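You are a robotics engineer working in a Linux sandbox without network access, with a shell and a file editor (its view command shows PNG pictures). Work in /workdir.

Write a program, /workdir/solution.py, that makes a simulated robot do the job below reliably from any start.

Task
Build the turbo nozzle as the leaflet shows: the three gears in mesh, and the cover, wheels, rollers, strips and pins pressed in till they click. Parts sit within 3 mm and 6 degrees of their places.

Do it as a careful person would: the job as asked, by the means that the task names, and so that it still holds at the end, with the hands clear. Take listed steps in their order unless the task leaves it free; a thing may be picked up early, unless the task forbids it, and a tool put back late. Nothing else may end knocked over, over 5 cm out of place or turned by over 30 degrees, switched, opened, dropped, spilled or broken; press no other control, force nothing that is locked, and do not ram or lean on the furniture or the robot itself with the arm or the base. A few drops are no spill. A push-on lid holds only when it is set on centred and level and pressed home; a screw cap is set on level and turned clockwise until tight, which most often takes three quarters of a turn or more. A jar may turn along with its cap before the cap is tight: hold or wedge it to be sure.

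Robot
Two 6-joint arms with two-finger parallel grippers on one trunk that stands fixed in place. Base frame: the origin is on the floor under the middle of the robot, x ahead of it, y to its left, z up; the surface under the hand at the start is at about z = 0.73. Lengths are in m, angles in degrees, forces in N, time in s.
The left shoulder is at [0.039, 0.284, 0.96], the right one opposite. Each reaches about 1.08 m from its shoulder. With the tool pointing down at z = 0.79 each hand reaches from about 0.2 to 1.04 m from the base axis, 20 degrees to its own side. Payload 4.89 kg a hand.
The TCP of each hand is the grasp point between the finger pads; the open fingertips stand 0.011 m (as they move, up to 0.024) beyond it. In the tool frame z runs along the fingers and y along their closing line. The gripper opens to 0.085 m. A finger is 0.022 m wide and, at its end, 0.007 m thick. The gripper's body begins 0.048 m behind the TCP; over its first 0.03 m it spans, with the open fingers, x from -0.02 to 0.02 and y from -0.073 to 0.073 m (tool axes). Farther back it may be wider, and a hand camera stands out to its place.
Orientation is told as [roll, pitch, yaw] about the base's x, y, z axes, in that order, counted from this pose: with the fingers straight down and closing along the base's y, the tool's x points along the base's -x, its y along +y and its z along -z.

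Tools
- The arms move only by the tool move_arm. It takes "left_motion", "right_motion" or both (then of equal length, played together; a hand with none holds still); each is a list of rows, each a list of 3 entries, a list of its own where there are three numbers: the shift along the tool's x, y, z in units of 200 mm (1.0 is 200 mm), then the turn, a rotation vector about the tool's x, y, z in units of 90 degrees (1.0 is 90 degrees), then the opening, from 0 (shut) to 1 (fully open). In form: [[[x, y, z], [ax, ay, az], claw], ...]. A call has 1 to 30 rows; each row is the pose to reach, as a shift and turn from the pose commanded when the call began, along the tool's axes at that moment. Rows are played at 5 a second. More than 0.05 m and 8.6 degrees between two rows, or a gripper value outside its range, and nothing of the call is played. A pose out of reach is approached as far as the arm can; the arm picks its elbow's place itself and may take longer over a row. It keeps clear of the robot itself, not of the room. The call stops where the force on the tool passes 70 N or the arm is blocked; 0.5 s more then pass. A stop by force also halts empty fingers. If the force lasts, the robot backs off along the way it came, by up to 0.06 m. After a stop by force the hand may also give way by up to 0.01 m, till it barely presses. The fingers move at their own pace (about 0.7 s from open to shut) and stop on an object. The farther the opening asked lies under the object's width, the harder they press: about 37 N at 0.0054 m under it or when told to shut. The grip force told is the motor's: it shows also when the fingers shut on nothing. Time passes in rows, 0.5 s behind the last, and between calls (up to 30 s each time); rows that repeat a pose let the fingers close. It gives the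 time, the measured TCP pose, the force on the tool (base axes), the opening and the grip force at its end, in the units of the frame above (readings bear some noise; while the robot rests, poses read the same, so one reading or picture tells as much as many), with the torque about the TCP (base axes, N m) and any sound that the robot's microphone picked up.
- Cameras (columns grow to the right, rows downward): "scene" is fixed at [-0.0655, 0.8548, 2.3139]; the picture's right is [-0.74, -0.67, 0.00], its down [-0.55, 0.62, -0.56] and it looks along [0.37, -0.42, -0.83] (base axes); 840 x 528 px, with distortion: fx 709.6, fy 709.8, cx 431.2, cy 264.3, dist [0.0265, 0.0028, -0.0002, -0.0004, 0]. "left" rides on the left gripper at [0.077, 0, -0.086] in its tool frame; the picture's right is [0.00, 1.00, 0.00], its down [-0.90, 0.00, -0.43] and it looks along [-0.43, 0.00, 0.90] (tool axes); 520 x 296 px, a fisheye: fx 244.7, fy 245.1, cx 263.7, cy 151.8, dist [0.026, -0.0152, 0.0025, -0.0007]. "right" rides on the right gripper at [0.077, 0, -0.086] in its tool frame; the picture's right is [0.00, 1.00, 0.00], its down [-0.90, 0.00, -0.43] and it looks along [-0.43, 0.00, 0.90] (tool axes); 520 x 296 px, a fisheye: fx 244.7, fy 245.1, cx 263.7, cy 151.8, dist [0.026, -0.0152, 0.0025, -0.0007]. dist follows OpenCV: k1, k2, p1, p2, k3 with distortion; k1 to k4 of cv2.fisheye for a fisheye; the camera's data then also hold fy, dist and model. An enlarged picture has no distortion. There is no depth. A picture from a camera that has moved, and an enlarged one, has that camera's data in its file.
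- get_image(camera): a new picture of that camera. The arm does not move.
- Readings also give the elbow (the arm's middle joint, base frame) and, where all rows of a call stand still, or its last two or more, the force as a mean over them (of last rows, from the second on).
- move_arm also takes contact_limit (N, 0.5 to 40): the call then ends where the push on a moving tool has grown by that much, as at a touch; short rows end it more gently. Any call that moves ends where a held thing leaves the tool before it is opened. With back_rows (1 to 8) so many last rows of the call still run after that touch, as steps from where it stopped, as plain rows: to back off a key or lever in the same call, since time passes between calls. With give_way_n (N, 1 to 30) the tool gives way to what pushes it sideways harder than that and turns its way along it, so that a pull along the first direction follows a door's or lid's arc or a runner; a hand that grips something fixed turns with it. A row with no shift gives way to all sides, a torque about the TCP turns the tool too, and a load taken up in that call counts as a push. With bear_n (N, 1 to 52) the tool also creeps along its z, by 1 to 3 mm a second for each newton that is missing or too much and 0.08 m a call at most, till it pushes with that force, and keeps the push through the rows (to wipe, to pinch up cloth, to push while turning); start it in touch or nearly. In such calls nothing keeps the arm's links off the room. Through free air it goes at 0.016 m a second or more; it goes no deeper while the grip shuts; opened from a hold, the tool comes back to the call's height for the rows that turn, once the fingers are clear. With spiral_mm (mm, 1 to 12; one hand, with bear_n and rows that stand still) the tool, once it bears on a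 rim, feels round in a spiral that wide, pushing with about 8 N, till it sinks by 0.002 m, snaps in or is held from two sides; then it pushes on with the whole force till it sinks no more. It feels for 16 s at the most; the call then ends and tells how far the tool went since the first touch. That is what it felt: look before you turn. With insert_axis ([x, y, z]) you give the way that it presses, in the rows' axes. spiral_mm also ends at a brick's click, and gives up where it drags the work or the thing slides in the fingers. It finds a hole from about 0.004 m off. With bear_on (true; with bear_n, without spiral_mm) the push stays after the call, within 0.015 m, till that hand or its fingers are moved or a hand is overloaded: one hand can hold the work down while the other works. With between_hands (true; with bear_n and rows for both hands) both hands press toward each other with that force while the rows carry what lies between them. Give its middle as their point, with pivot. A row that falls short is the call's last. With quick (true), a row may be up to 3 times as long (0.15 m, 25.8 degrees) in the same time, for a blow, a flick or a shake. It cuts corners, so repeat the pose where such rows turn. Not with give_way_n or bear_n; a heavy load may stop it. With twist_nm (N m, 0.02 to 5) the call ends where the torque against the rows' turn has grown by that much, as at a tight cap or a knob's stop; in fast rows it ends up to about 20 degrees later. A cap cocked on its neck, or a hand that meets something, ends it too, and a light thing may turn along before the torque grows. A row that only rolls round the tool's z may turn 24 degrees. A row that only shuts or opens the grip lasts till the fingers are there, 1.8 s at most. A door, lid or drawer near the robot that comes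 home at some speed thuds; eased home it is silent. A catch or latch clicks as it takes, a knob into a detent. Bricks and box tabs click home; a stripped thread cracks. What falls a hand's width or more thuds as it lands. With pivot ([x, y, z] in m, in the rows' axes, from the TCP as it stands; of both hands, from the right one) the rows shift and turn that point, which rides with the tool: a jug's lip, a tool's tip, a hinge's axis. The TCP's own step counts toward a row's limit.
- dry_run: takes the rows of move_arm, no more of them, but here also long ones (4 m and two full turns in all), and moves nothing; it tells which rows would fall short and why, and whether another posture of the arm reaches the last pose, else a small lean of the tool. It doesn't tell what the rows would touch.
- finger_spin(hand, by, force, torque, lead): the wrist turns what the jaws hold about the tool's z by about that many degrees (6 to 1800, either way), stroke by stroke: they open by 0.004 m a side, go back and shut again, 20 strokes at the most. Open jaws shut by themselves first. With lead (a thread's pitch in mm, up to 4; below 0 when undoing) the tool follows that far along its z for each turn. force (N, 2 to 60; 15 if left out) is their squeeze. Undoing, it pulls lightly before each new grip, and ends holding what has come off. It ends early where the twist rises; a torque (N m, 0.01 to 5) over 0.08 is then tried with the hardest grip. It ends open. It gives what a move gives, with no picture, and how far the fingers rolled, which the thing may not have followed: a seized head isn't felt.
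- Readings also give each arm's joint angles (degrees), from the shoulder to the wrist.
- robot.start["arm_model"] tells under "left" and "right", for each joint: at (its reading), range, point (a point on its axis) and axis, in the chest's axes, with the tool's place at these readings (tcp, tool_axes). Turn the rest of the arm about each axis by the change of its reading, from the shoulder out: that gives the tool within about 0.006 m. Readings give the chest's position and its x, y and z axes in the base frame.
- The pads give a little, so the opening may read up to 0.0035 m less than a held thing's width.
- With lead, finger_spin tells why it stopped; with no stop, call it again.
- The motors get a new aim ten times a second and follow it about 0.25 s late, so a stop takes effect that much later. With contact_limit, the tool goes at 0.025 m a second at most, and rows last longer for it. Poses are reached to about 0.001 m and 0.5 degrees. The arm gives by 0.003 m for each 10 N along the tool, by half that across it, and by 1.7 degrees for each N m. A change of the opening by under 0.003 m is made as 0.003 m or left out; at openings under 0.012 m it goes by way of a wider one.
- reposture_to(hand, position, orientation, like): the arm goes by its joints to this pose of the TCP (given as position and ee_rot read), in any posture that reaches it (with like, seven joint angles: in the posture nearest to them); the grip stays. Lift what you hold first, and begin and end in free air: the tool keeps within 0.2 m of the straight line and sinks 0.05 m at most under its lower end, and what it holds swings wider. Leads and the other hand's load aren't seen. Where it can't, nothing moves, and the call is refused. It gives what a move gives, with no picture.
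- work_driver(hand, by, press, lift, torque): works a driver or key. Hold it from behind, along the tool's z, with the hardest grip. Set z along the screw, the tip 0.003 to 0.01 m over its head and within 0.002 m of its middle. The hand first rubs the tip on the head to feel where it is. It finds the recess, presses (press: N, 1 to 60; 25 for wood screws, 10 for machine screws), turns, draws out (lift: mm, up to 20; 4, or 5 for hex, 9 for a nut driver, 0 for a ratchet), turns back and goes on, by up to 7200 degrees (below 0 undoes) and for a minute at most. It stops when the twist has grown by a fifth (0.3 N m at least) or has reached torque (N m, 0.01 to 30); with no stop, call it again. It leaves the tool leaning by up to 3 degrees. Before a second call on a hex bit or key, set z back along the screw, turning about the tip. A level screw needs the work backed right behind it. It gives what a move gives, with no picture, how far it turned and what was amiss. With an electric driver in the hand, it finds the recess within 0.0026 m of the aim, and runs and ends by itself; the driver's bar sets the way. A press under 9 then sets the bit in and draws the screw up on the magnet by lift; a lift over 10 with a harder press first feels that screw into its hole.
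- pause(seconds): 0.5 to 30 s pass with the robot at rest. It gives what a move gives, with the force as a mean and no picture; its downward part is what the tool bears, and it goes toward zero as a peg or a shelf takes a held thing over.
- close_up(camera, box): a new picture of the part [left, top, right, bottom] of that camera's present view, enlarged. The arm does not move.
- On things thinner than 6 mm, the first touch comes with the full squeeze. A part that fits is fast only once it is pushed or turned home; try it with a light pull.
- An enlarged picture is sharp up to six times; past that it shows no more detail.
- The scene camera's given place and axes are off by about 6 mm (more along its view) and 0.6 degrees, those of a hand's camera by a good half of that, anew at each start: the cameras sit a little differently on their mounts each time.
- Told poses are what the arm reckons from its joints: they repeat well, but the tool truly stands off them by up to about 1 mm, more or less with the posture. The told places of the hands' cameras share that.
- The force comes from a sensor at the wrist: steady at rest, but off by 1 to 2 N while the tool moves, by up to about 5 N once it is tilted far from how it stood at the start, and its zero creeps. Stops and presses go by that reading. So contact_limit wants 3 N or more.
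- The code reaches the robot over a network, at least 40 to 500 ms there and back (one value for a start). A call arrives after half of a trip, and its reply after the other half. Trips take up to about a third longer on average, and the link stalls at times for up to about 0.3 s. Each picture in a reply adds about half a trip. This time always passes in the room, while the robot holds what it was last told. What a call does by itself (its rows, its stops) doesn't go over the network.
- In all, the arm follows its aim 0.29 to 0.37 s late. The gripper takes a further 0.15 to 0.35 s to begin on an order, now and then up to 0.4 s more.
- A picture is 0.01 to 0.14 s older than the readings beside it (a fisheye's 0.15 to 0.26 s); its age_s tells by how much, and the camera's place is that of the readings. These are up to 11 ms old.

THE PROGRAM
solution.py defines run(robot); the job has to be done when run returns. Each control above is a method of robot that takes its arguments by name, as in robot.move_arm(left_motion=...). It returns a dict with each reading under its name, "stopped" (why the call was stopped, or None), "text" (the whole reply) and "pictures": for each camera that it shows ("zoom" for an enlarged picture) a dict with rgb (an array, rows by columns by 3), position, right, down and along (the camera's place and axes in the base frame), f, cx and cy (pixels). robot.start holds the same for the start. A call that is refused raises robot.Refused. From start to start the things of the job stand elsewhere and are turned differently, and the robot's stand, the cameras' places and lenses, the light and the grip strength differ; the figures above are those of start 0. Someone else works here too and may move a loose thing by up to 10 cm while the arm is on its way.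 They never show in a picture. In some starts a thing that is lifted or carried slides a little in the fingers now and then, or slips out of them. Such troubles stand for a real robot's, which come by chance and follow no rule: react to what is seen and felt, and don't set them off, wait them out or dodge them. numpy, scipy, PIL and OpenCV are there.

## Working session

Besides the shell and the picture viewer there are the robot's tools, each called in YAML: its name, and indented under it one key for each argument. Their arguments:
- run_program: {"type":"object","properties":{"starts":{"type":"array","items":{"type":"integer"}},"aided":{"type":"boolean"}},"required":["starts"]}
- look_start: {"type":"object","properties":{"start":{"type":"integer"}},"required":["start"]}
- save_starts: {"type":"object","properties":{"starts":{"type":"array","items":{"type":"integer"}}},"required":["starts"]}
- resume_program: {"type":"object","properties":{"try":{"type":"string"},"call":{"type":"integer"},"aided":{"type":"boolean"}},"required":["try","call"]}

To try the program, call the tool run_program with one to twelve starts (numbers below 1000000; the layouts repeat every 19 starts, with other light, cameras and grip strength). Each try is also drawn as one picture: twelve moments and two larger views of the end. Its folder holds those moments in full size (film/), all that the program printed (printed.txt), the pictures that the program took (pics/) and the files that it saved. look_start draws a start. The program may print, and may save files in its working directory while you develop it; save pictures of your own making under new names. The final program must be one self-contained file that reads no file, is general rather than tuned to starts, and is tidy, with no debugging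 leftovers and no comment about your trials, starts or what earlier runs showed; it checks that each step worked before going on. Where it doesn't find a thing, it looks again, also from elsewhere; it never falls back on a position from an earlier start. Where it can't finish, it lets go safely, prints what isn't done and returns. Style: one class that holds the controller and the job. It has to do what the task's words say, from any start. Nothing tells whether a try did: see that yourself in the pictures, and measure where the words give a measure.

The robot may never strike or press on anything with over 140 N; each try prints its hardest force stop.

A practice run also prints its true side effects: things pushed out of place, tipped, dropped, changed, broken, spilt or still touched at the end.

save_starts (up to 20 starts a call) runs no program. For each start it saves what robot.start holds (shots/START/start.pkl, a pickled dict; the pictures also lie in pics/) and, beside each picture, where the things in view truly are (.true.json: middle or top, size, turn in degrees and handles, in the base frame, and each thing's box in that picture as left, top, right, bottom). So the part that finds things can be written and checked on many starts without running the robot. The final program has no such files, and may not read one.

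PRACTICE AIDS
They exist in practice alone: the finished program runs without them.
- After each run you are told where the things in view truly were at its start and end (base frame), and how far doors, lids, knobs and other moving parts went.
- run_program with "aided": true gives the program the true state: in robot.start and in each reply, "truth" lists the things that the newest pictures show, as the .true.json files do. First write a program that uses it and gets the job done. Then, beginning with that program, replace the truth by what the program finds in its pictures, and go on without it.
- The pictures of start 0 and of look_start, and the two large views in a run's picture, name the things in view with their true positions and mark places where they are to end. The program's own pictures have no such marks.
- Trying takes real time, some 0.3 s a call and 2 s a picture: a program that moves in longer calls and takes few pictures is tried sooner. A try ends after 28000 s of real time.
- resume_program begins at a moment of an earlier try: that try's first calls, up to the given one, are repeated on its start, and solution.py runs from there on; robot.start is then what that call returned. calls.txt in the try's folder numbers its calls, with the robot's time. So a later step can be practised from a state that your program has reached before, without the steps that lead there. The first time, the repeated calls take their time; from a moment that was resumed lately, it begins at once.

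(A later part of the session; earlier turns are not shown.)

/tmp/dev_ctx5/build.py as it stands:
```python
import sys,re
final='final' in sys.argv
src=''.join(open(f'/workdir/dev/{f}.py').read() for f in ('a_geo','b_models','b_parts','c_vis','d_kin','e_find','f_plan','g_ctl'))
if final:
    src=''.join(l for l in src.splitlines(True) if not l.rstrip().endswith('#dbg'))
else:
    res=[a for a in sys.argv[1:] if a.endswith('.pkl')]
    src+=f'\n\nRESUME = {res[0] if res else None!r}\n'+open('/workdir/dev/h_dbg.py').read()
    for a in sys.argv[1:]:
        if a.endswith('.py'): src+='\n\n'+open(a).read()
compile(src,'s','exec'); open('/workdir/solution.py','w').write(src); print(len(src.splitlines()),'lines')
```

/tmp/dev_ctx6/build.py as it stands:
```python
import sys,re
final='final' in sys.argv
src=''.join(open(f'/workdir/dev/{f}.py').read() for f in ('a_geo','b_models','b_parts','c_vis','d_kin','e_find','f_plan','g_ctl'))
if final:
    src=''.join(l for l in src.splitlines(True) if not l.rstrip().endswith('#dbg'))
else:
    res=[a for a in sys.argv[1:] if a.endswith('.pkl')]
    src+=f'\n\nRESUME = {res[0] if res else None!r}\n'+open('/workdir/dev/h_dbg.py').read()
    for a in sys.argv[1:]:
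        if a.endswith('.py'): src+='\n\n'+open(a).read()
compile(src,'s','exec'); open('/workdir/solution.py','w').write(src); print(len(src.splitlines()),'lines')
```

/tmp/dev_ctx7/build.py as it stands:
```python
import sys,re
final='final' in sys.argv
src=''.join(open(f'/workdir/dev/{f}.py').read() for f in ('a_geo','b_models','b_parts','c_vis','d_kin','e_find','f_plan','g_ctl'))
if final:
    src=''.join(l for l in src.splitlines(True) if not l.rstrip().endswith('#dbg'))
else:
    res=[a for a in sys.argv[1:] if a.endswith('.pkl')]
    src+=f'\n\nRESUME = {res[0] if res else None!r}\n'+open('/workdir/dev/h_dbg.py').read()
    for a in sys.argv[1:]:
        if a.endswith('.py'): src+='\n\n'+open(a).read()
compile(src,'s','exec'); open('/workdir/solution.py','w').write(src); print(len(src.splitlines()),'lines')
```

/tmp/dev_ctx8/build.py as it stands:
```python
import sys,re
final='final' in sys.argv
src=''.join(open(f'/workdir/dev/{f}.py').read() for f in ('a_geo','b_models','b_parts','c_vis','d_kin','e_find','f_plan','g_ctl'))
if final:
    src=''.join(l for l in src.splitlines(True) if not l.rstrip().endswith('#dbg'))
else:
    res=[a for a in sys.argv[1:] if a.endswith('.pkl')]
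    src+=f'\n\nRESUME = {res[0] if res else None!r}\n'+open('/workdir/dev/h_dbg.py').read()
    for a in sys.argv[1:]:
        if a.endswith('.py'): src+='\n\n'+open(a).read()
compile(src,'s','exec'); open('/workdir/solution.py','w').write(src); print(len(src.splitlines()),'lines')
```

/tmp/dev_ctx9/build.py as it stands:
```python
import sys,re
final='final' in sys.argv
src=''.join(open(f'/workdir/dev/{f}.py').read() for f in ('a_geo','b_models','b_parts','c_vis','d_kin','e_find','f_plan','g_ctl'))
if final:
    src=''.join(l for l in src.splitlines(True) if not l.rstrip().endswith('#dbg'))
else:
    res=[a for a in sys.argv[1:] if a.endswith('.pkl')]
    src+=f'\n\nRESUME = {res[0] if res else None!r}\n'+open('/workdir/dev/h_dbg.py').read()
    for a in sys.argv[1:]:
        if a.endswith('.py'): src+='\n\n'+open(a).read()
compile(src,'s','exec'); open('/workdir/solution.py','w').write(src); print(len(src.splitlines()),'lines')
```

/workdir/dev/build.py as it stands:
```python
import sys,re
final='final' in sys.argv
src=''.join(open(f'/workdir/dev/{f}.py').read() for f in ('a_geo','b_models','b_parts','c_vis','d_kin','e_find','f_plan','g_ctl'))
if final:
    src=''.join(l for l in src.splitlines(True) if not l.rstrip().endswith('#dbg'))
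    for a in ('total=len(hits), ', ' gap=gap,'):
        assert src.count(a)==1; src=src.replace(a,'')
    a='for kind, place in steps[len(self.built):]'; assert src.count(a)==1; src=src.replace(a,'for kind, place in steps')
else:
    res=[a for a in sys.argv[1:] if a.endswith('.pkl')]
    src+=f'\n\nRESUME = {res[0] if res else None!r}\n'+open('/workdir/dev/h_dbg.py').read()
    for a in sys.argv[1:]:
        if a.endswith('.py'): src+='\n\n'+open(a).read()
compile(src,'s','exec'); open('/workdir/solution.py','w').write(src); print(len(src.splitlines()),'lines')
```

run_program:
  starts: [2014,2015,2016,2017,2018,2019,2020,2021,2022,2023,2024,2025]

```text
start 2014: the program ran to its end; ended at 971 s after 446 calls; force stops 0; side effects: none; picture: runs/033_start2014/film.png
truly, at the start (base frame, m): white bearing block middle [0.587, 0.433, 0.759], turned -54.0 degrees; white bearing block middle [0.504, 0.358, 0.747], turned -161.0 degrees; brush roll middle [0.925, 0.405, 0.746], turned -78.0 degrees; idler gear middle [0.654, 0.344, 0.755], turned 116.0 degrees; yellow turbine middle [0.69, 0.247, 0.764], turned -90.0 degrees; nozzle sole middle [0.77, -0.195, 0.755], turned -90.0 degrees; large rear wheel middle [0.782, 0.006, 0.753], turned -157.0 degrees; small blue roller middle [0.64, -0.136, 0.751], turned 40.0 degrees; bristle strip middle [0.499, -0.011, 0.743], turned -125.0 degrees; red lock pin middle [0.491, -0.165, 0.746], turned 169.0 degrees; large rear wheel middle [0.661, -0.24, 0.753], turned -157.0 degrees; small blue roller middle [0.599, -0.217, 0.751], turned 95.0 degrees; bristle strip middle [0.582, -0.337, 0.748], turned 94.0 degrees; red lock pin middle [0.649, -0.344, 0.751], turned 58.0 degrees; clear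 turbine cover middle [0.511, 0.261, 0.755], turned 167.0 degrees; nozzle housing middle [0.639, 0.04, 0.763], turned -90.0 degrees
truly, at the end (base frame, m): white bearing block middle [0.593, -0.056, 0.763], turned -90.0 degrees; white bearing block middle [0.593, 0.138, 0.763], turned -90.0 degrees; brush roll middle [0.593, 0.041, 0.768], turned -90.0 degrees; idler gear middle [0.624, 0.007, 0.768], turned 90.0 degrees; yellow turbine middle [0.644, 0.033, 0.768], turned -90.0 degrees; nozzle sole middle [0.593, 0.04, 0.773], turned -90.0 degrees; large rear wheel middle [0.663, 0.129, 0.77], turned -90.0 degrees; small blue roller middle [0.554, 0.121, 0.779], turned 89.0 degrees; bristle strip middle [0.629, -0.051, 0.771], turned -90.0 degrees; red lock pin middle [0.593, -0.081, 0.767], turned -131.0 degrees; large rear wheel middle [0.663, -0.047, 0.77], turned 90.0 degrees; small blue roller middle [0.554, -0.039, 0.779], turned 90.0 degrees; bristle strip middle [0.629, 0.133, 0.771], turned 90.0 degrees; red lock pin middle [0.593, 0.163, 0.767], turned 110.0 degrees; clear turbine cover middle [0.648, 0.041, 0.777], turned -90.0 degrees
The turbo nozzle is built.

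start 2015: the program ran to its end; ended at 1123 s after 453 calls; force stops 0; side effects: none; picture: runs/033_start2015/film.png
truly, at the start (base frame, m): white bearing block middle [0.523, 0.379, 0.759], turned 115.0 degrees; white bearing block middle [0.556, 0.316, 0.759], turned -7.0 degrees; brush roll middle [0.77, 0.26, 0.761], turned -90.0 degrees; idler gear middle [0.719, 0.335, 0.755], turned -19.0 degrees; yellow turbine middle [0.69, 0.198, 0.764], turned -90.0 degrees; nozzle sole middle [0.77, -0.245, 0.755], turned -90.0 degrees; large rear wheel middle [0.778, -0.019, 0.753], turned -83.0 degrees; small blue roller middle [0.66, -0.208, 0.751], turned 60.0 degrees; bristle strip middle [0.528, -0.246, 0.748], turned -166.0 degrees; red lock pin middle [0.704, -0.405, 0.751], turned 29.0 degrees; large rear wheel middle [0.708, -0.309, 0.753], turned -83.0 degrees; small blue roller middle [0.601, -0.18, 0.751], turned 107.0 degrees; bristle strip middle [0.597, -0.435, 0.742], turned -41.0 degrees; red lock pin middle [0.632, -0.329, 0.751], turned -137.0 degrees; clear turbine cover middle [0.502, 0.22, 0.754], turned 29.0 degrees; nozzle housing middle [0.639, -0.01, 0.763], turned -90.0 degrees
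truly, at the end (base frame, m): white bearing block middle [0.592, 0.088, 0.763], turned 90.0 degrees; white bearing block middle [0.593, -0.106, 0.763], turned -90.0 degrees; brush roll middle [0.593, -0.008, 0.768], turned -90.0 degrees; idler gear middle [0.623, -0.043, 0.768], turned -90.0 degrees; yellow turbine middle [0.645, -0.017, 0.768], turned -90.0 degrees; nozzle sole middle [0.593, -0.009, 0.773], turned -90.0 degrees; large rear wheel middle [0.663, 0.079, 0.77], turned -90.0 degrees; small blue roller middle [0.554, -0.089, 0.779], turned -90.0 degrees; bristle strip middle [0.629, 0.083, 0.771], turned 90.0 degrees; red lock pin middle [0.593, -0.131, 0.768], turned -28.0 degrees; large rear wheel middle [0.663, -0.097, 0.77], turned 90.0 degrees; small blue roller middle [0.554, 0.071, 0.779], turned -90.0 degrees; bristle strip middle [0.629, -0.101, 0.771], turned 90.0 degrees; red lock pin middle [0.593, 0.113, 0.767], turned 107.0 degrees; clear turbine cover middle [0.648, -0.009, 0.777], turned -90.0 degrees
The turbo nozzle is built.

start 2016: the program ran to its end; ended at 961 s after 460 calls; force stops 0; side effects: none; picture: runs/033_start2016/film.png
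truly, at the start (base frame, m): white bearing block middle [0.578, 0.285, 0.759], turned -73.0 degrees; white bearing block middle [0.592, 0.358, 0.747], turned -37.0 degrees; brush roll middle [0.72, 0.21, 0.761], turned -90.0 degrees; idler gear middle [0.633, 0.305, 0.755], turned -25.0 degrees; yellow turbine middle [0.598, 0.13, 0.762], turned 163.0 degrees; nozzle sole middle [0.72, -0.295, 0.755], turned -90.0 degrees; large rear wheel middle [0.609, -0.266, 0.753], turned 179.0 degrees; small blue roller middle [0.733, -0.098, 0.751], turned 97.0 degrees; bristle strip middle [0.46, -0.231, 0.747], turned 148.0 degrees; red lock pin middle [0.704, -0.464, 0.751], turned 16.0 degrees; large rear wheel middle [0.534, -0.301, 0.753], turned 179.0 degrees; small blue roller middle [0.442, -0.303, 0.739], turned 76.0 degrees; bristle strip middle [0.428, -0.46, 0.736], turned -103.0 degrees; red lock pin middle [0.809, -0.384, 0.739], turned -90.0 degrees; clear turbine cover middle [0.502, 0.151, 0.758], turned -113.0 degrees; nozzle housing middle [0.589, -0.06, 0.763], turned -90.0 degrees
truly, at the end (base frame, m): white bearing block middle [0.541, -0.157, 0.763], turned -90.0 degrees; white bearing block middle [0.541, 0.038, 0.763], turned -90.0 degrees; brush roll middle [0.542, -0.06, 0.768], turned -90.0 degrees; idler gear middle [0.573, -0.094, 0.768], turned -90.0 degrees; yellow turbine middle [0.594, -0.067, 0.768], turned -90.0 degrees; nozzle sole middle [0.542, -0.06, 0.773], turned -90.0 degrees; large rear wheel middle [0.612, -0.148, 0.77], turned 90.0 degrees; small blue roller middle [0.503, 0.02, 0.779], turned 90.0 degrees; bristle strip middle [0.578, 0.032, 0.771], turned 90.0 degrees; red lock pin middle [0.542, 0.062, 0.767],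 turned 109.0 degrees; large rear wheel middle [0.612, 0.028, 0.77], turned 90.0 degrees; small blue roller middle [0.503, -0.14, 0.779], turned 90.0 degrees; bristle strip middle [0.578, -0.152, 0.771], turned 90.0 degrees; red lock pin middle [0.542, -0.182, 0.767], turned -100.0 degrees; clear turbine cover middle [0.597, -0.06, 0.777], turned -90.0 degrees
The turbo nozzle is built.

start 2017: the program ran to its end; ended at 908 s after 415 calls; force stops 0; side effects: none; picture: runs/033_start2017/film.png
truly, at the start (base frame, m): white bearing block middle [0.451, 0.127, 0.747], turned 92.0 degrees; white bearing block middle [0.441, 0.195, 0.736], turned 7.0 degrees; brush roll middle [0.72, 0.21, 0.761], turned -90.0 degrees; idler gear middle [0.616, 0.28, 0.755], turned -84.0 degrees; yellow turbine middle [0.64, 0.147, 0.764], turned -90.0 degrees; nozzle sole middle [0.711, -0.37, 0.755], turned -85.0 degrees; large rear wheel middle [0.749, -0.123, 0.753], turned -142.0 degrees; small blue roller middle [0.594, -0.232, 0.751], turned -91.0 degrees; bristle strip middle [0.471, -0.278, 0.748], turned -124.0 degrees; red lock pin middle [0.531, -0.265, 0.751], turned -129.0 degrees; large rear wheel middle [0.595, -0.375, 0.753], turned -142.0 degrees; small blue roller middle [0.608, -0.29, 0.751], turned 106.0 degrees; bristle strip middle [0.479, -0.456, 0.748], turned -12.0 degrees; red lock pin middle [0.599, -0.481, 0.739], turned -71.0 degrees; clear turbine cover middle [0.482, 0.268, 0.758], turned -118.0 degrees; nozzle housing middle [0.589, -0.06, 0.763], turned -90.0 degrees
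truly, at the end (base frame, m): white bearing block middle [0.542, -0.157, 0.763], turned 90.0 degrees; white bearing block middle [0.542, 0.038, 0.763], turned 90.0 degrees; brush roll middle [0.542, -0.059, 0.768], turned -90.0 degrees; idler gear middle [0.572, -0.093, 0.768], turned -90.0 degrees; yellow turbine middle [0.594, -0.068, 0.768], turned -90.0 degrees; nozzle sole middle [0.542, -0.06, 0.773], turned -90.0 degrees; large rear wheel middle [0.612, 0.029, 0.77], turned -90.0 degrees; small blue roller middle [0.503, 0.021, 0.779], turned 89.0 degrees; bristle strip middle [0.578, -0.151, 0.771], turned -90.0 degrees; red lock pin middle [0.542, -0.181, 0.767], turned -78.0 degrees; large rear wheel middle [0.612, -0.147, 0.77], turned -90.0 degrees; small blue roller middle [0.503, -0.139, 0.779], turned -90.0 degrees; bristle strip middle [0.578, 0.033, 0.771], turned -90.0 degrees; red lock pin middle [0.542, 0.063, 0.767], turned 18.0 degrees; clear turbine cover middle [0.597, -0.059, 0.777], turned -90.0 degrees
The turbo nozzle is built.

start 2018: the program ran to its end; ended at 948 s after 450 calls; force stops 0; side effects: none; picture: runs/033_start2018/film.png
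truly, at the start (base frame, m): white bearing block middle [0.562, 0.176, 0.759], turned -151.0 degrees; white bearing block middle [0.583, 0.407, 0.747], turned -25.0 degrees; brush roll middle [0.766, 0.28, 0.757], turned -179.0 degrees; idler gear middle [0.407, 0.027, 0.739], turned 17.0 degrees; yellow turbine middle [0.64, 0.197, 0.764], turned -90.0 degrees; nozzle sole middle [0.72, -0.245, 0.755], turned -90.0 degrees; large rear wheel middle [0.614, -0.188, 0.753], turned -5.0 degrees; small blue roller middle [0.729, 0.089, 0.751], turned -10.0 degrees; bristle strip middle [0.521, -0.219, 0.748], turned -78.0 degrees; red lock pin middle [0.61, -0.274, 0.751], turned 144.0 degrees; large rear wheel middle [0.59, -0.399, 0.753], turned -5.0 degrees; small blue roller middle [0.663, -0.301, 0.751], turned -175.0 degrees; bristle strip middle [0.396, -0.348, 0.736], turned -7.0 degrees; red lock pin middle [0.46, -0.217, 0.743], turned -162.0 degrees; clear turbine cover middle [0.547, 0.262, 0.758], turned 47.0 degrees; nozzle housing middle [0.589, -0.01, 0.763], turned -90.0 degrees
truly, at the end (base frame, m): white bearing block middle [0.542, -0.106, 0.763], turned -90.0 degrees; white bearing block middle [0.542, 0.088, 0.763], turned -90.0 degrees; brush roll middle [0.541, -0.01, 0.768], turned -90.0 degrees; idler gear middle [0.573, -0.044, 0.768], turned -90.0 degrees; yellow turbine middle [0.595, -0.017, 0.768], turned -90.0 degrees; nozzle sole middle [0.543, -0.009, 0.773], turned -90.0 degrees; large rear wheel middle [0.612, -0.097, 0.77], turned -90.0 degrees; small blue roller middle [0.503, -0.089, 0.779], turned -90.0 degrees; bristle strip middle [0.578, -0.101, 0.771], turned 90.0 degrees; red lock pin middle [0.542, -0.131, 0.767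], turned -107.0 degrees; large rear wheel middle [0.612, 0.079, 0.77], turned -90.0 degrees; small blue roller middle [0.503, 0.071, 0.779], turned 90.0 degrees; bristle strip middle [0.578, 0.083, 0.771], turned 90.0 degrees; red lock pin middle [0.542, 0.113, 0.767], turned 82.0 degrees; clear turbine cover middle [0.597, -0.009, 0.777], turned -90.0 degrees
The turbo nozzle is built.

start 2019: the program ran to its end; ended at 812 s after 399 calls; force stops 0; side effects: none; picture: runs/033_start2019/film.png
truly, at the start (base frame, m): white bearing block middle [0.577, 0.411, 0.759], turned -2.0 degrees; white bearing block middle [0.616, 0.401, 0.759], turned 140.0 degrees; brush roll middle [0.82, 0.31, 0.761], turned -90.0 degrees; idler gear middle [0.555, 0.106, 0.743], turned -151.0 degrees; yellow turbine middle [0.74, 0.248, 0.764], turned -90.0 degrees; nozzle sole middle [0.82, -0.195, 0.755], turned -90.0 degrees; large rear wheel middle [0.74, -0.16, 0.763], turned -90.0 degrees; small blue roller middle [0.685, -0.16, 0.751], turned 14.0 degrees; bristle strip middle [0.603, -0.175, 0.759], turned -90.0 degrees; red lock pin middle [0.714, -0.207, 0.751], turned -18.0 degrees; large rear wheel middle [0.703, -0.307, 0.753], turned -160.0 degrees; small blue roller middle [0.67, -0.23, 0.754], turned -90.0 degrees; bristle strip middle [0.566, -0.303, 0.748], turned -57.0 degrees; red lock pin middle [0.541, -0.152, 0.746], turned -176.0 degrees; clear turbine cover middle [0.533, 0.263, 0.754], turned -57.0 degrees; nozzle housing middle [0.689, 0.04, 0.763], turned -90.0 degrees
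truly, at the end (base frame, m): white bearing block middle [0.642, 0.138, 0.763], turned -90.0 degrees; white bearing block middle [0.641, -0.056, 0.763], turned 90.0 degrees; brush roll middle [0.642, 0.042, 0.768], turned -90.0 degrees; idler gear middle [0.672, 0.007, 0.768], turned -90.0 degrees; yellow turbine middle [0.694, 0.033, 0.768], turned -90.0 degrees; nozzle sole middle [0.642, 0.04, 0.773], turned -90.0 degrees; large rear wheel middle [0.712, -0.047, 0.77], turned -90.0 degrees; small blue roller middle [0.603, 0.121, 0.779], turned -90.0 degrees; bristle strip middle [0.678, 0.133, 0.771], turned -90.0 degrees; red lock pin middle [0.642, 0.163, 0.767], turned 124.0 degrees; large rear wheel middle [0.712, 0.129, 0.77], turned 90.0 degrees; small blue roller middle [0.603, -0.039, 0.779], turned -91.0 degrees; bristle strip middle [0.678, -0.051, 0.771], turned 90.0 degrees; red lock pin middle [0.642, -0.081, 0.767], turned -135.0 degrees; clear turbine cover middle [0.697, 0.041, 0.777], turned -90.0 degrees
The turbo nozzle is built.

start 2020: the program ran to its end; ended at 965 s after 450 calls; force stops 0; side effects: none; picture: runs/033_start2020/film.png
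truly, at the start (base frame, m): white bearing block middle [0.588, 0.306, 0.759], turned 101.0 degrees; white bearing block middle [0.687, 0.239, 0.759], turned -45.0 degrees; brush roll middle [0.82, 0.21, 0.761], turned -90.0 degrees; idler gear middle [0.787, 0.452, 0.743], turned 1.0 degrees; yellow turbine middle [0.71, 0.136, 0.762], turned 84.0 degrees; nozzle sole middle [0.82, -0.295, 0.755], turned -90.0 degrees; large rear wheel middle [0.829, -0.122, 0.753], turned -90.0 degrees; small blue roller middle [0.67, -0.26, 0.754], turned -90.0 degrees; bristle strip middle [0.706, -0.332, 0.748], turned 103.0 degrees; red lock pin middle [0.77, -0.393, 0.751], turned 77.0 degrees; large rear wheel middle [0.717, -0.48, 0.741], turned -34.0 degrees; small blue roller middle [0.767, -0.442, 0.751], turned -90.0 degrees; bristle strip middle [0.629, -0.457, 0.748], turned 116.0 degrees; red lock pin middle [0.641, -0.321, 0.751], turned 132.0 degrees; clear turbine cover middle [0.58, 0.157, 0.756], turned 24.0 degrees; nozzle housing middle [0.689, -0.06, 0.763], turned -90.0 degrees
truly, at the end (base frame, m): white bearing block middle [0.642, -0.156, 0.763], turned 90.0 degrees; white bearing block middle [0.642, 0.038, 0.763], turned 90.0 degrees; brush roll middle [0.642, -0.059, 0.768], turned -90.0 degrees; idler gear middle [0.673, -0.094, 0.768], turned -90.0 degrees; yellow turbine middle [0.695, -0.067, 0.768], turned -90.0 degrees; nozzle sole middle [0.642, -0.06, 0.773], turned -90.0 degrees; large rear wheel middle [0.712, 0.029, 0.77], turned 90.0 degrees; small blue roller middle [0.603, 0.021, 0.779], turned -90.0 degrees; bristle strip middle [0.678, -0.151, 0.771], turned 90.0 degrees; red lock pin middle [0.642, 0.063, 0.767], turned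 109.0 degrees; large rear wheel middle [0.712, -0.147, 0.77], turned 90.0 degrees; small blue roller middle [0.603, -0.139, 0.779], turned 90.0 degrees; bristle strip middle [0.678, 0.033, 0.771], turned 90.0 degrees; red lock pin middle [0.642, -0.181, 0.767], turned -71.0 degrees; clear turbine cover middle [0.697, -0.059, 0.777], turned -90.0 degrees
The turbo nozzle is built.

start 2021: the program ran to its end; ended at 1041 s after 428 calls; force stops 0; side effects: none; picture: runs/033_start2021/film.png
truly, at the start (base frame, m): white bearing block middle [0.602, 0.236, 0.759], turned -12.0 degrees; white bearing block middle [0.474, 0.345, 0.743], turned 87.0 degrees; brush roll middle [0.825, 0.34, 0.756], turned -20.0 degrees; idler gear middle [0.68, 0.406, 0.755], turned 141.0 degrees; yellow turbine middle [0.69, 0.248, 0.764], turned -90.0 degrees; nozzle sole middle [0.77, -0.195, 0.755], turned -90.0 degrees; large rear wheel middle [0.69, -0.16, 0.763], turned -90.0 degrees; small blue roller middle [0.769, -0.006, 0.751], turned -63.0 degrees; bristle strip middle [0.619, -0.264, 0.748], turned -10.0 degrees; red lock pin middle [0.704, -0.334, 0.751], turned 12.0 degrees; large rear wheel middle [0.499, -0.119, 0.742], turned -180.0 degrees; small blue roller middle [0.477, -0.018, 0.739], turned 178.0 degrees; bristle strip middle [0.599, -0.365, 0.746], turned -164.0 degrees; red lock pin middle [0.645, -0.221, 0.751], turned 40.0 degrees; clear turbine cover middle [0.502, 0.425, 0.754], turned -151.0 degrees; nozzle housing middle [0.639, 0.04, 0.763], turned -90.0 degrees
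truly, at the end (base frame, m): white bearing block middle [0.592, -0.057, 0.763], turned -90.0 degrees; white bearing block middle [0.593, 0.138, 0.763], turned -90.0 degrees; brush roll middle [0.592, 0.041, 0.768], turned -90.0 degrees; idler gear middle [0.622, 0.007, 0.768], turned 90.0 degrees; yellow turbine middle [0.644, 0.032, 0.768], turned -90.0 degrees; nozzle sole middle [0.592, 0.04, 0.773], turned -90.0 degrees; large rear wheel middle [0.662, -0.048, 0.77], turned -90.0 degrees; small blue roller middle [0.553, -0.039, 0.779], turned 90.0 degrees; bristle strip middle [0.628, -0.052, 0.771], turned -90.0 degrees; red lock pin middle [0.592, -0.081, 0.767], turned -86.0 degrees; large rear wheel middle [0.663, 0.128, 0.77], turned -90.0 degrees; small blue roller middle [0.554, 0.121, 0.779], turned -90.0 degrees; bristle strip middle [0.629, 0.132, 0.771], turned 90.0 degrees; red lock pin middle [0.593, 0.162, 0.767], turned 83.0 degrees; clear turbine cover middle [0.647, 0.04, 0.777], turned -90.0 degrees
The turbo nozzle is built.

start 2022: the program ran to its end; ended at 1024 s after 413 calls; force stops 0; side effects: none; picture: runs/033_start2022/film.png
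truly, at the start (base frame, m): white bearing block middle [0.665, 0.15, 0.759], turned 12.0 degrees; white bearing block middle [0.577, 0.112, 0.736], turned 179.0 degrees; brush roll middle [0.928, 0.256, 0.755], turned 157.0 degrees; idler gear middle [0.816, 0.334, 0.755], turned 145.0 degrees; yellow turbine middle [0.763, 0.16, 0.762], turned -81.0 degrees; nozzle sole middle [0.87, -0.295, 0.755], turned -90.0 degrees; large rear wheel middle [0.79, -0.26, 0.763], turned -90.0 degrees; small blue roller middle [0.723, -0.227, 0.751], turned 82.0 degrees; bristle strip middle [0.769, -0.44, 0.748], turned 166.0 degrees; red lock pin middle [0.641, -0.307, 0.751], turned -134.0 degrees; large rear wheel middle [0.79, -0.33, 0.763], turned -90.0 degrees; small blue roller middle [0.754, -0.362, 0.751], turned 0.0 degrees; bristle strip middle [0.621, -0.456, 0.748], turned 88.0 degrees; red lock pin middle [0.598, -0.223, 0.739], turned -140.0 degrees; clear turbine cover middle [0.637, 0.272, 0.758], turned 90.0 degrees; nozzle housing middle [0.739, -0.06, 0.763], turned -90.0 degrees
truly, at the end (base frame, m): white bearing block middle [0.693, -0.156, 0.763], turned 90.0 degrees; white bearing block middle [0.692, 0.039, 0.763], turned -90.0 degrees; brush roll middle [0.692, -0.059, 0.768], turned -90.0 degrees; idler gear middle [0.723, -0.093, 0.768], turned 90.0 degrees; yellow turbine middle [0.744, -0.066, 0.768], turned -90.0 degrees; nozzle sole middle [0.693, -0.059, 0.773], turned -90.0 degrees; large rear wheel middle [0.763, -0.146, 0.77], turned -90.0 degrees; small blue roller middle [0.653, 0.021, 0.779], turned 90.0 degrees; bristle strip middle [0.729, -0.15, 0.771], turned 90.0 degrees; red lock pin middle [0.693, -0.18, 0.767], turned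 27.0 degrees; large rear wheel middle [0.762, 0.03, 0.77], turned -90.0 degrees; small blue roller middle [0.654, -0.139, 0.779], turned 90.0 degrees; bristle strip middle [0.728, 0.034, 0.771], turned 90.0 degrees; red lock pin middle [0.692, 0.063, 0.767], turned 87.0 degrees; clear turbine cover middle [0.748, -0.058, 0.777], turned -90.0 degrees
The turbo nozzle is built.

start 2023: the program ran to its end; ended at 926 s after 435 calls; force stops 0; side effects: none; picture: runs/033_start2023/film.png
truly, at the start (base frame, m): white bearing block middle [0.551, 0.475, 0.736], turned 55.0 degrees; white bearing block middle [0.553, 0.386, 0.759], turned -50.0 degrees; brush roll middle [0.8, 0.341, 0.757], turned -26.0 degrees; idler gear middle [0.656, 0.297, 0.755], turned -137.0 degrees; yellow turbine middle [0.795, 0.005, 0.762], turned -65.0 degrees; nozzle sole middle [0.77, -0.195, 0.755], turned -90.0 degrees; large rear wheel middle [0.703, -0.197, 0.753], turned -27.0 degrees; small blue roller middle [0.62, -0.16, 0.754], turned -90.0 degrees; bristle strip middle [0.582, -0.169, 0.748], turned -96.0 degrees; red lock pin middle [0.803, -0.375, 0.739], turned -118.0 degrees; large rear wheel middle [0.498, -0.156, 0.742], turned -180.0 degrees; small blue roller middle [0.664, -0.292, 0.751], turned 44.0 degrees; bristle strip middle [0.595, -0.35, 0.748], turned 2.0 degrees; red lock pin middle [0.716, -0.326, 0.751], turned -46.0 degrees; clear turbine cover middle [0.51, 0.264, 0.754], turned 34.0 degrees; nozzle housing middle [0.639, 0.04, 0.763], turned -90.0 degrees
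truly, at the end (base frame, m): white bearing block middle [0.592, 0.138, 0.763], turned -90.0 degrees; white bearing block middle [0.592, -0.056, 0.763], turned -90.0 degrees; brush roll middle [0.592, 0.041, 0.768], turned -90.0 degrees; idler gear middle [0.623, 0.006, 0.768], turned -90.0 degrees; yellow turbine middle [0.645, 0.033, 0.768], turned -90.0 degrees; nozzle sole middle [0.592, 0.041, 0.773], turned -90.0 degrees; large rear wheel middle [0.662, -0.047, 0.77], turned 90.0 degrees; small blue roller middle [0.553, -0.039, 0.779], turned -90.0 degrees; bristle strip middle [0.628, 0.133, 0.771], turned -90.0 degrees; red lock pin middle [0.592, 0.163, 0.767], turned 91.0 degrees; large rear wheel middle [0.662, 0.129, 0.77], turned -90.0 degrees; small blue roller middle [0.553, 0.121, 0.779], turned 90.0 degrees; bristle strip middle [0.628, -0.051, 0.771], turned 90.0 degrees; red lock pin middle [0.592, -0.081, 0.767], turned -109.0 degrees; clear turbine cover middle [0.647, 0.041, 0.777], turned -90.0 degrees
The turbo nozzle is built.

start 2024: the program ran to its end; ended at 988 s after 437 calls; force stops 0; side effects: none; picture: runs/033_start2024/film.png
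truly, at the start (base frame, m): white bearing block middle [0.547, 0.234, 0.759], turned 92.0 degrees; white bearing block middle [0.626, 0.291, 0.759], turned -162.0 degrees; brush roll middle [0.77, 0.31, 0.761], turned -90.0 degrees; idler gear middle [0.67, 0.497, 0.739], turned -43.0 degrees; yellow turbine middle [0.69, 0.247, 0.764], turned -90.0 degrees; nozzle sole middle [0.77, -0.195, 0.755], turned -90.0 degrees; large rear wheel middle [0.661, -0.144, 0.753], turned 180.0 degrees; small blue roller middle [0.62, -0.16, 0.754], turned -90.0 degrees; bristle strip middle [0.582, -0.215, 0.748], turned -137.0 degrees; red lock pin middle [0.662, -0.299, 0.751], turned 155.0 degrees; large rear wheel middle [0.52, -0.151, 0.753], turned 180.0 degrees; small blue roller middle [0.667, -0.451, 0.739], turned -144.0 degrees; bristle strip middle [0.445, -0.281, 0.736], turned 62.0 degrees; red lock pin middle [0.617, -0.262, 0.751], turned -173.0 degrees; clear turbine cover middle [0.527, 0.37, 0.758], turned 70.0 degrees; nozzle housing middle [0.639, 0.04, 0.763], turned -90.0 degrees
truly, at the end (base frame, m): white bearing block middle [0.592, -0.056, 0.763], turned 90.0 degrees; white bearing block middle [0.591, 0.139, 0.763], turned -90.0 degrees; brush roll middle [0.592, 0.041, 0.768], turned -90.0 degrees; idler gear middle [0.623, 0.007, 0.768], turned 90.0 degrees; yellow turbine middle [0.644, 0.034, 0.768], turned -90.0 degrees; nozzle sole middle [0.592, 0.041, 0.773], turned -90.0 degrees; large rear wheel middle [0.662, 0.13, 0.77], turned -90.0 degrees; small blue roller middle [0.553, 0.121, 0.779], turned 90.0 degrees; bristle strip middle [0.628, -0.05, 0.771], turned 90.0 degrees; red lock pin middle [0.592, -0.081, 0.767], turned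 -85.0 degrees; large rear wheel middle [0.662, -0.046, 0.77], turned 90.0 degrees; small blue roller middle [0.553, -0.039, 0.779], turned -90.0 degrees; bristle strip middle [0.628, 0.133, 0.771], turned 90.0 degrees; red lock pin middle [0.592, 0.164, 0.767], turned 109.0 degrees; clear turbine cover middle [0.647, 0.042, 0.777], turned -90.0 degrees
The turbo nozzle is built.

start 2025: the program ran to its end; ended at 1120 s after 480 calls; force stops 0; side effects: none; picture: runs/033_start2025/film.png
truly, at the start (base frame, m): white bearing block middle [0.645, 0.523, 0.736], turned 145.0 degrees; white bearing block middle [0.683, 0.521, 0.736], turned -56.0 degrees; brush roll middle [0.76, 0.463, 0.758], turned -86.0 degrees; idler gear middle [0.88, 0.346, 0.743], turned -65.0 degrees; yellow turbine middle [0.802, 0.299, 0.762], turned 49.0 degrees; nozzle sole middle [0.82, -0.145, 0.755], turned -90.0 degrees; large rear wheel middle [0.74, -0.11, 0.763], turned -90.0 degrees; small blue roller middle [0.853, 0.066, 0.751], turned -122.0 degrees; bristle strip middle [0.554, -0.149, 0.742], turned -90.0 degrees; red lock pin middle [0.693, -0.325, 0.739], turned 63.0 degrees; large rear wheel middle [0.645, -0.148, 0.753], turned 175.0 degrees; small blue roller middle [0.745, -0.283, 0.751], turned 154.0 degrees; bristle strip middle [0.578, -0.33, 0.736], turned 2.0 degrees; red lock pin middle [0.542, -0.038, 0.739], turned -170.0 degrees; clear turbine cover middle [0.559, 0.389, 0.753], turned 118.0 degrees; nozzle housing middle [0.689, 0.09, 0.763], turned -90.0 degrees
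truly, at the end (base frame, m): white bearing block middle [0.642, -0.007, 0.763], turned 90.0 degrees; white bearing block middle [0.641, 0.188, 0.763], turned -90.0 degrees; brush roll middle [0.641, 0.091, 0.768], turned -90.0 degrees; idler gear middle [0.673, 0.057, 0.768], turned -89.0 degrees; yellow turbine middle [0.694, 0.083, 0.768], turned -90.0 degrees; nozzle sole middle [0.641, 0.09, 0.773], turned -90.0 degrees; large rear wheel middle [0.712, 0.003, 0.77], turned -90.0 degrees; small blue roller middle [0.603, 0.01, 0.779], turned -90.0 degrees; bristle strip middle [0.678, 0.183, 0.771], turned -90.0 degrees; red lock pin middle [0.642, 0.212, 0.767], turned 143.0 degrees; large rear wheel middle [0.712, 0.179, 0.77], turned -90.0 degrees; small blue roller middle [0.603, 0.17, 0.779], turned 90.0 degrees; bristle strip middle [0.678, -0.001, 0.771], turned 90.0 degrees; red lock pin middle [0.642, -0.031, 0.767], turned -53.0 degrees; clear turbine cover middle [0.697, 0.091, 0.777], turned -90.0 degrees
The turbo nozzle is built.
```

```bash
cd /workdir; python3 dev/build.py
```

```text
2058 lines
```

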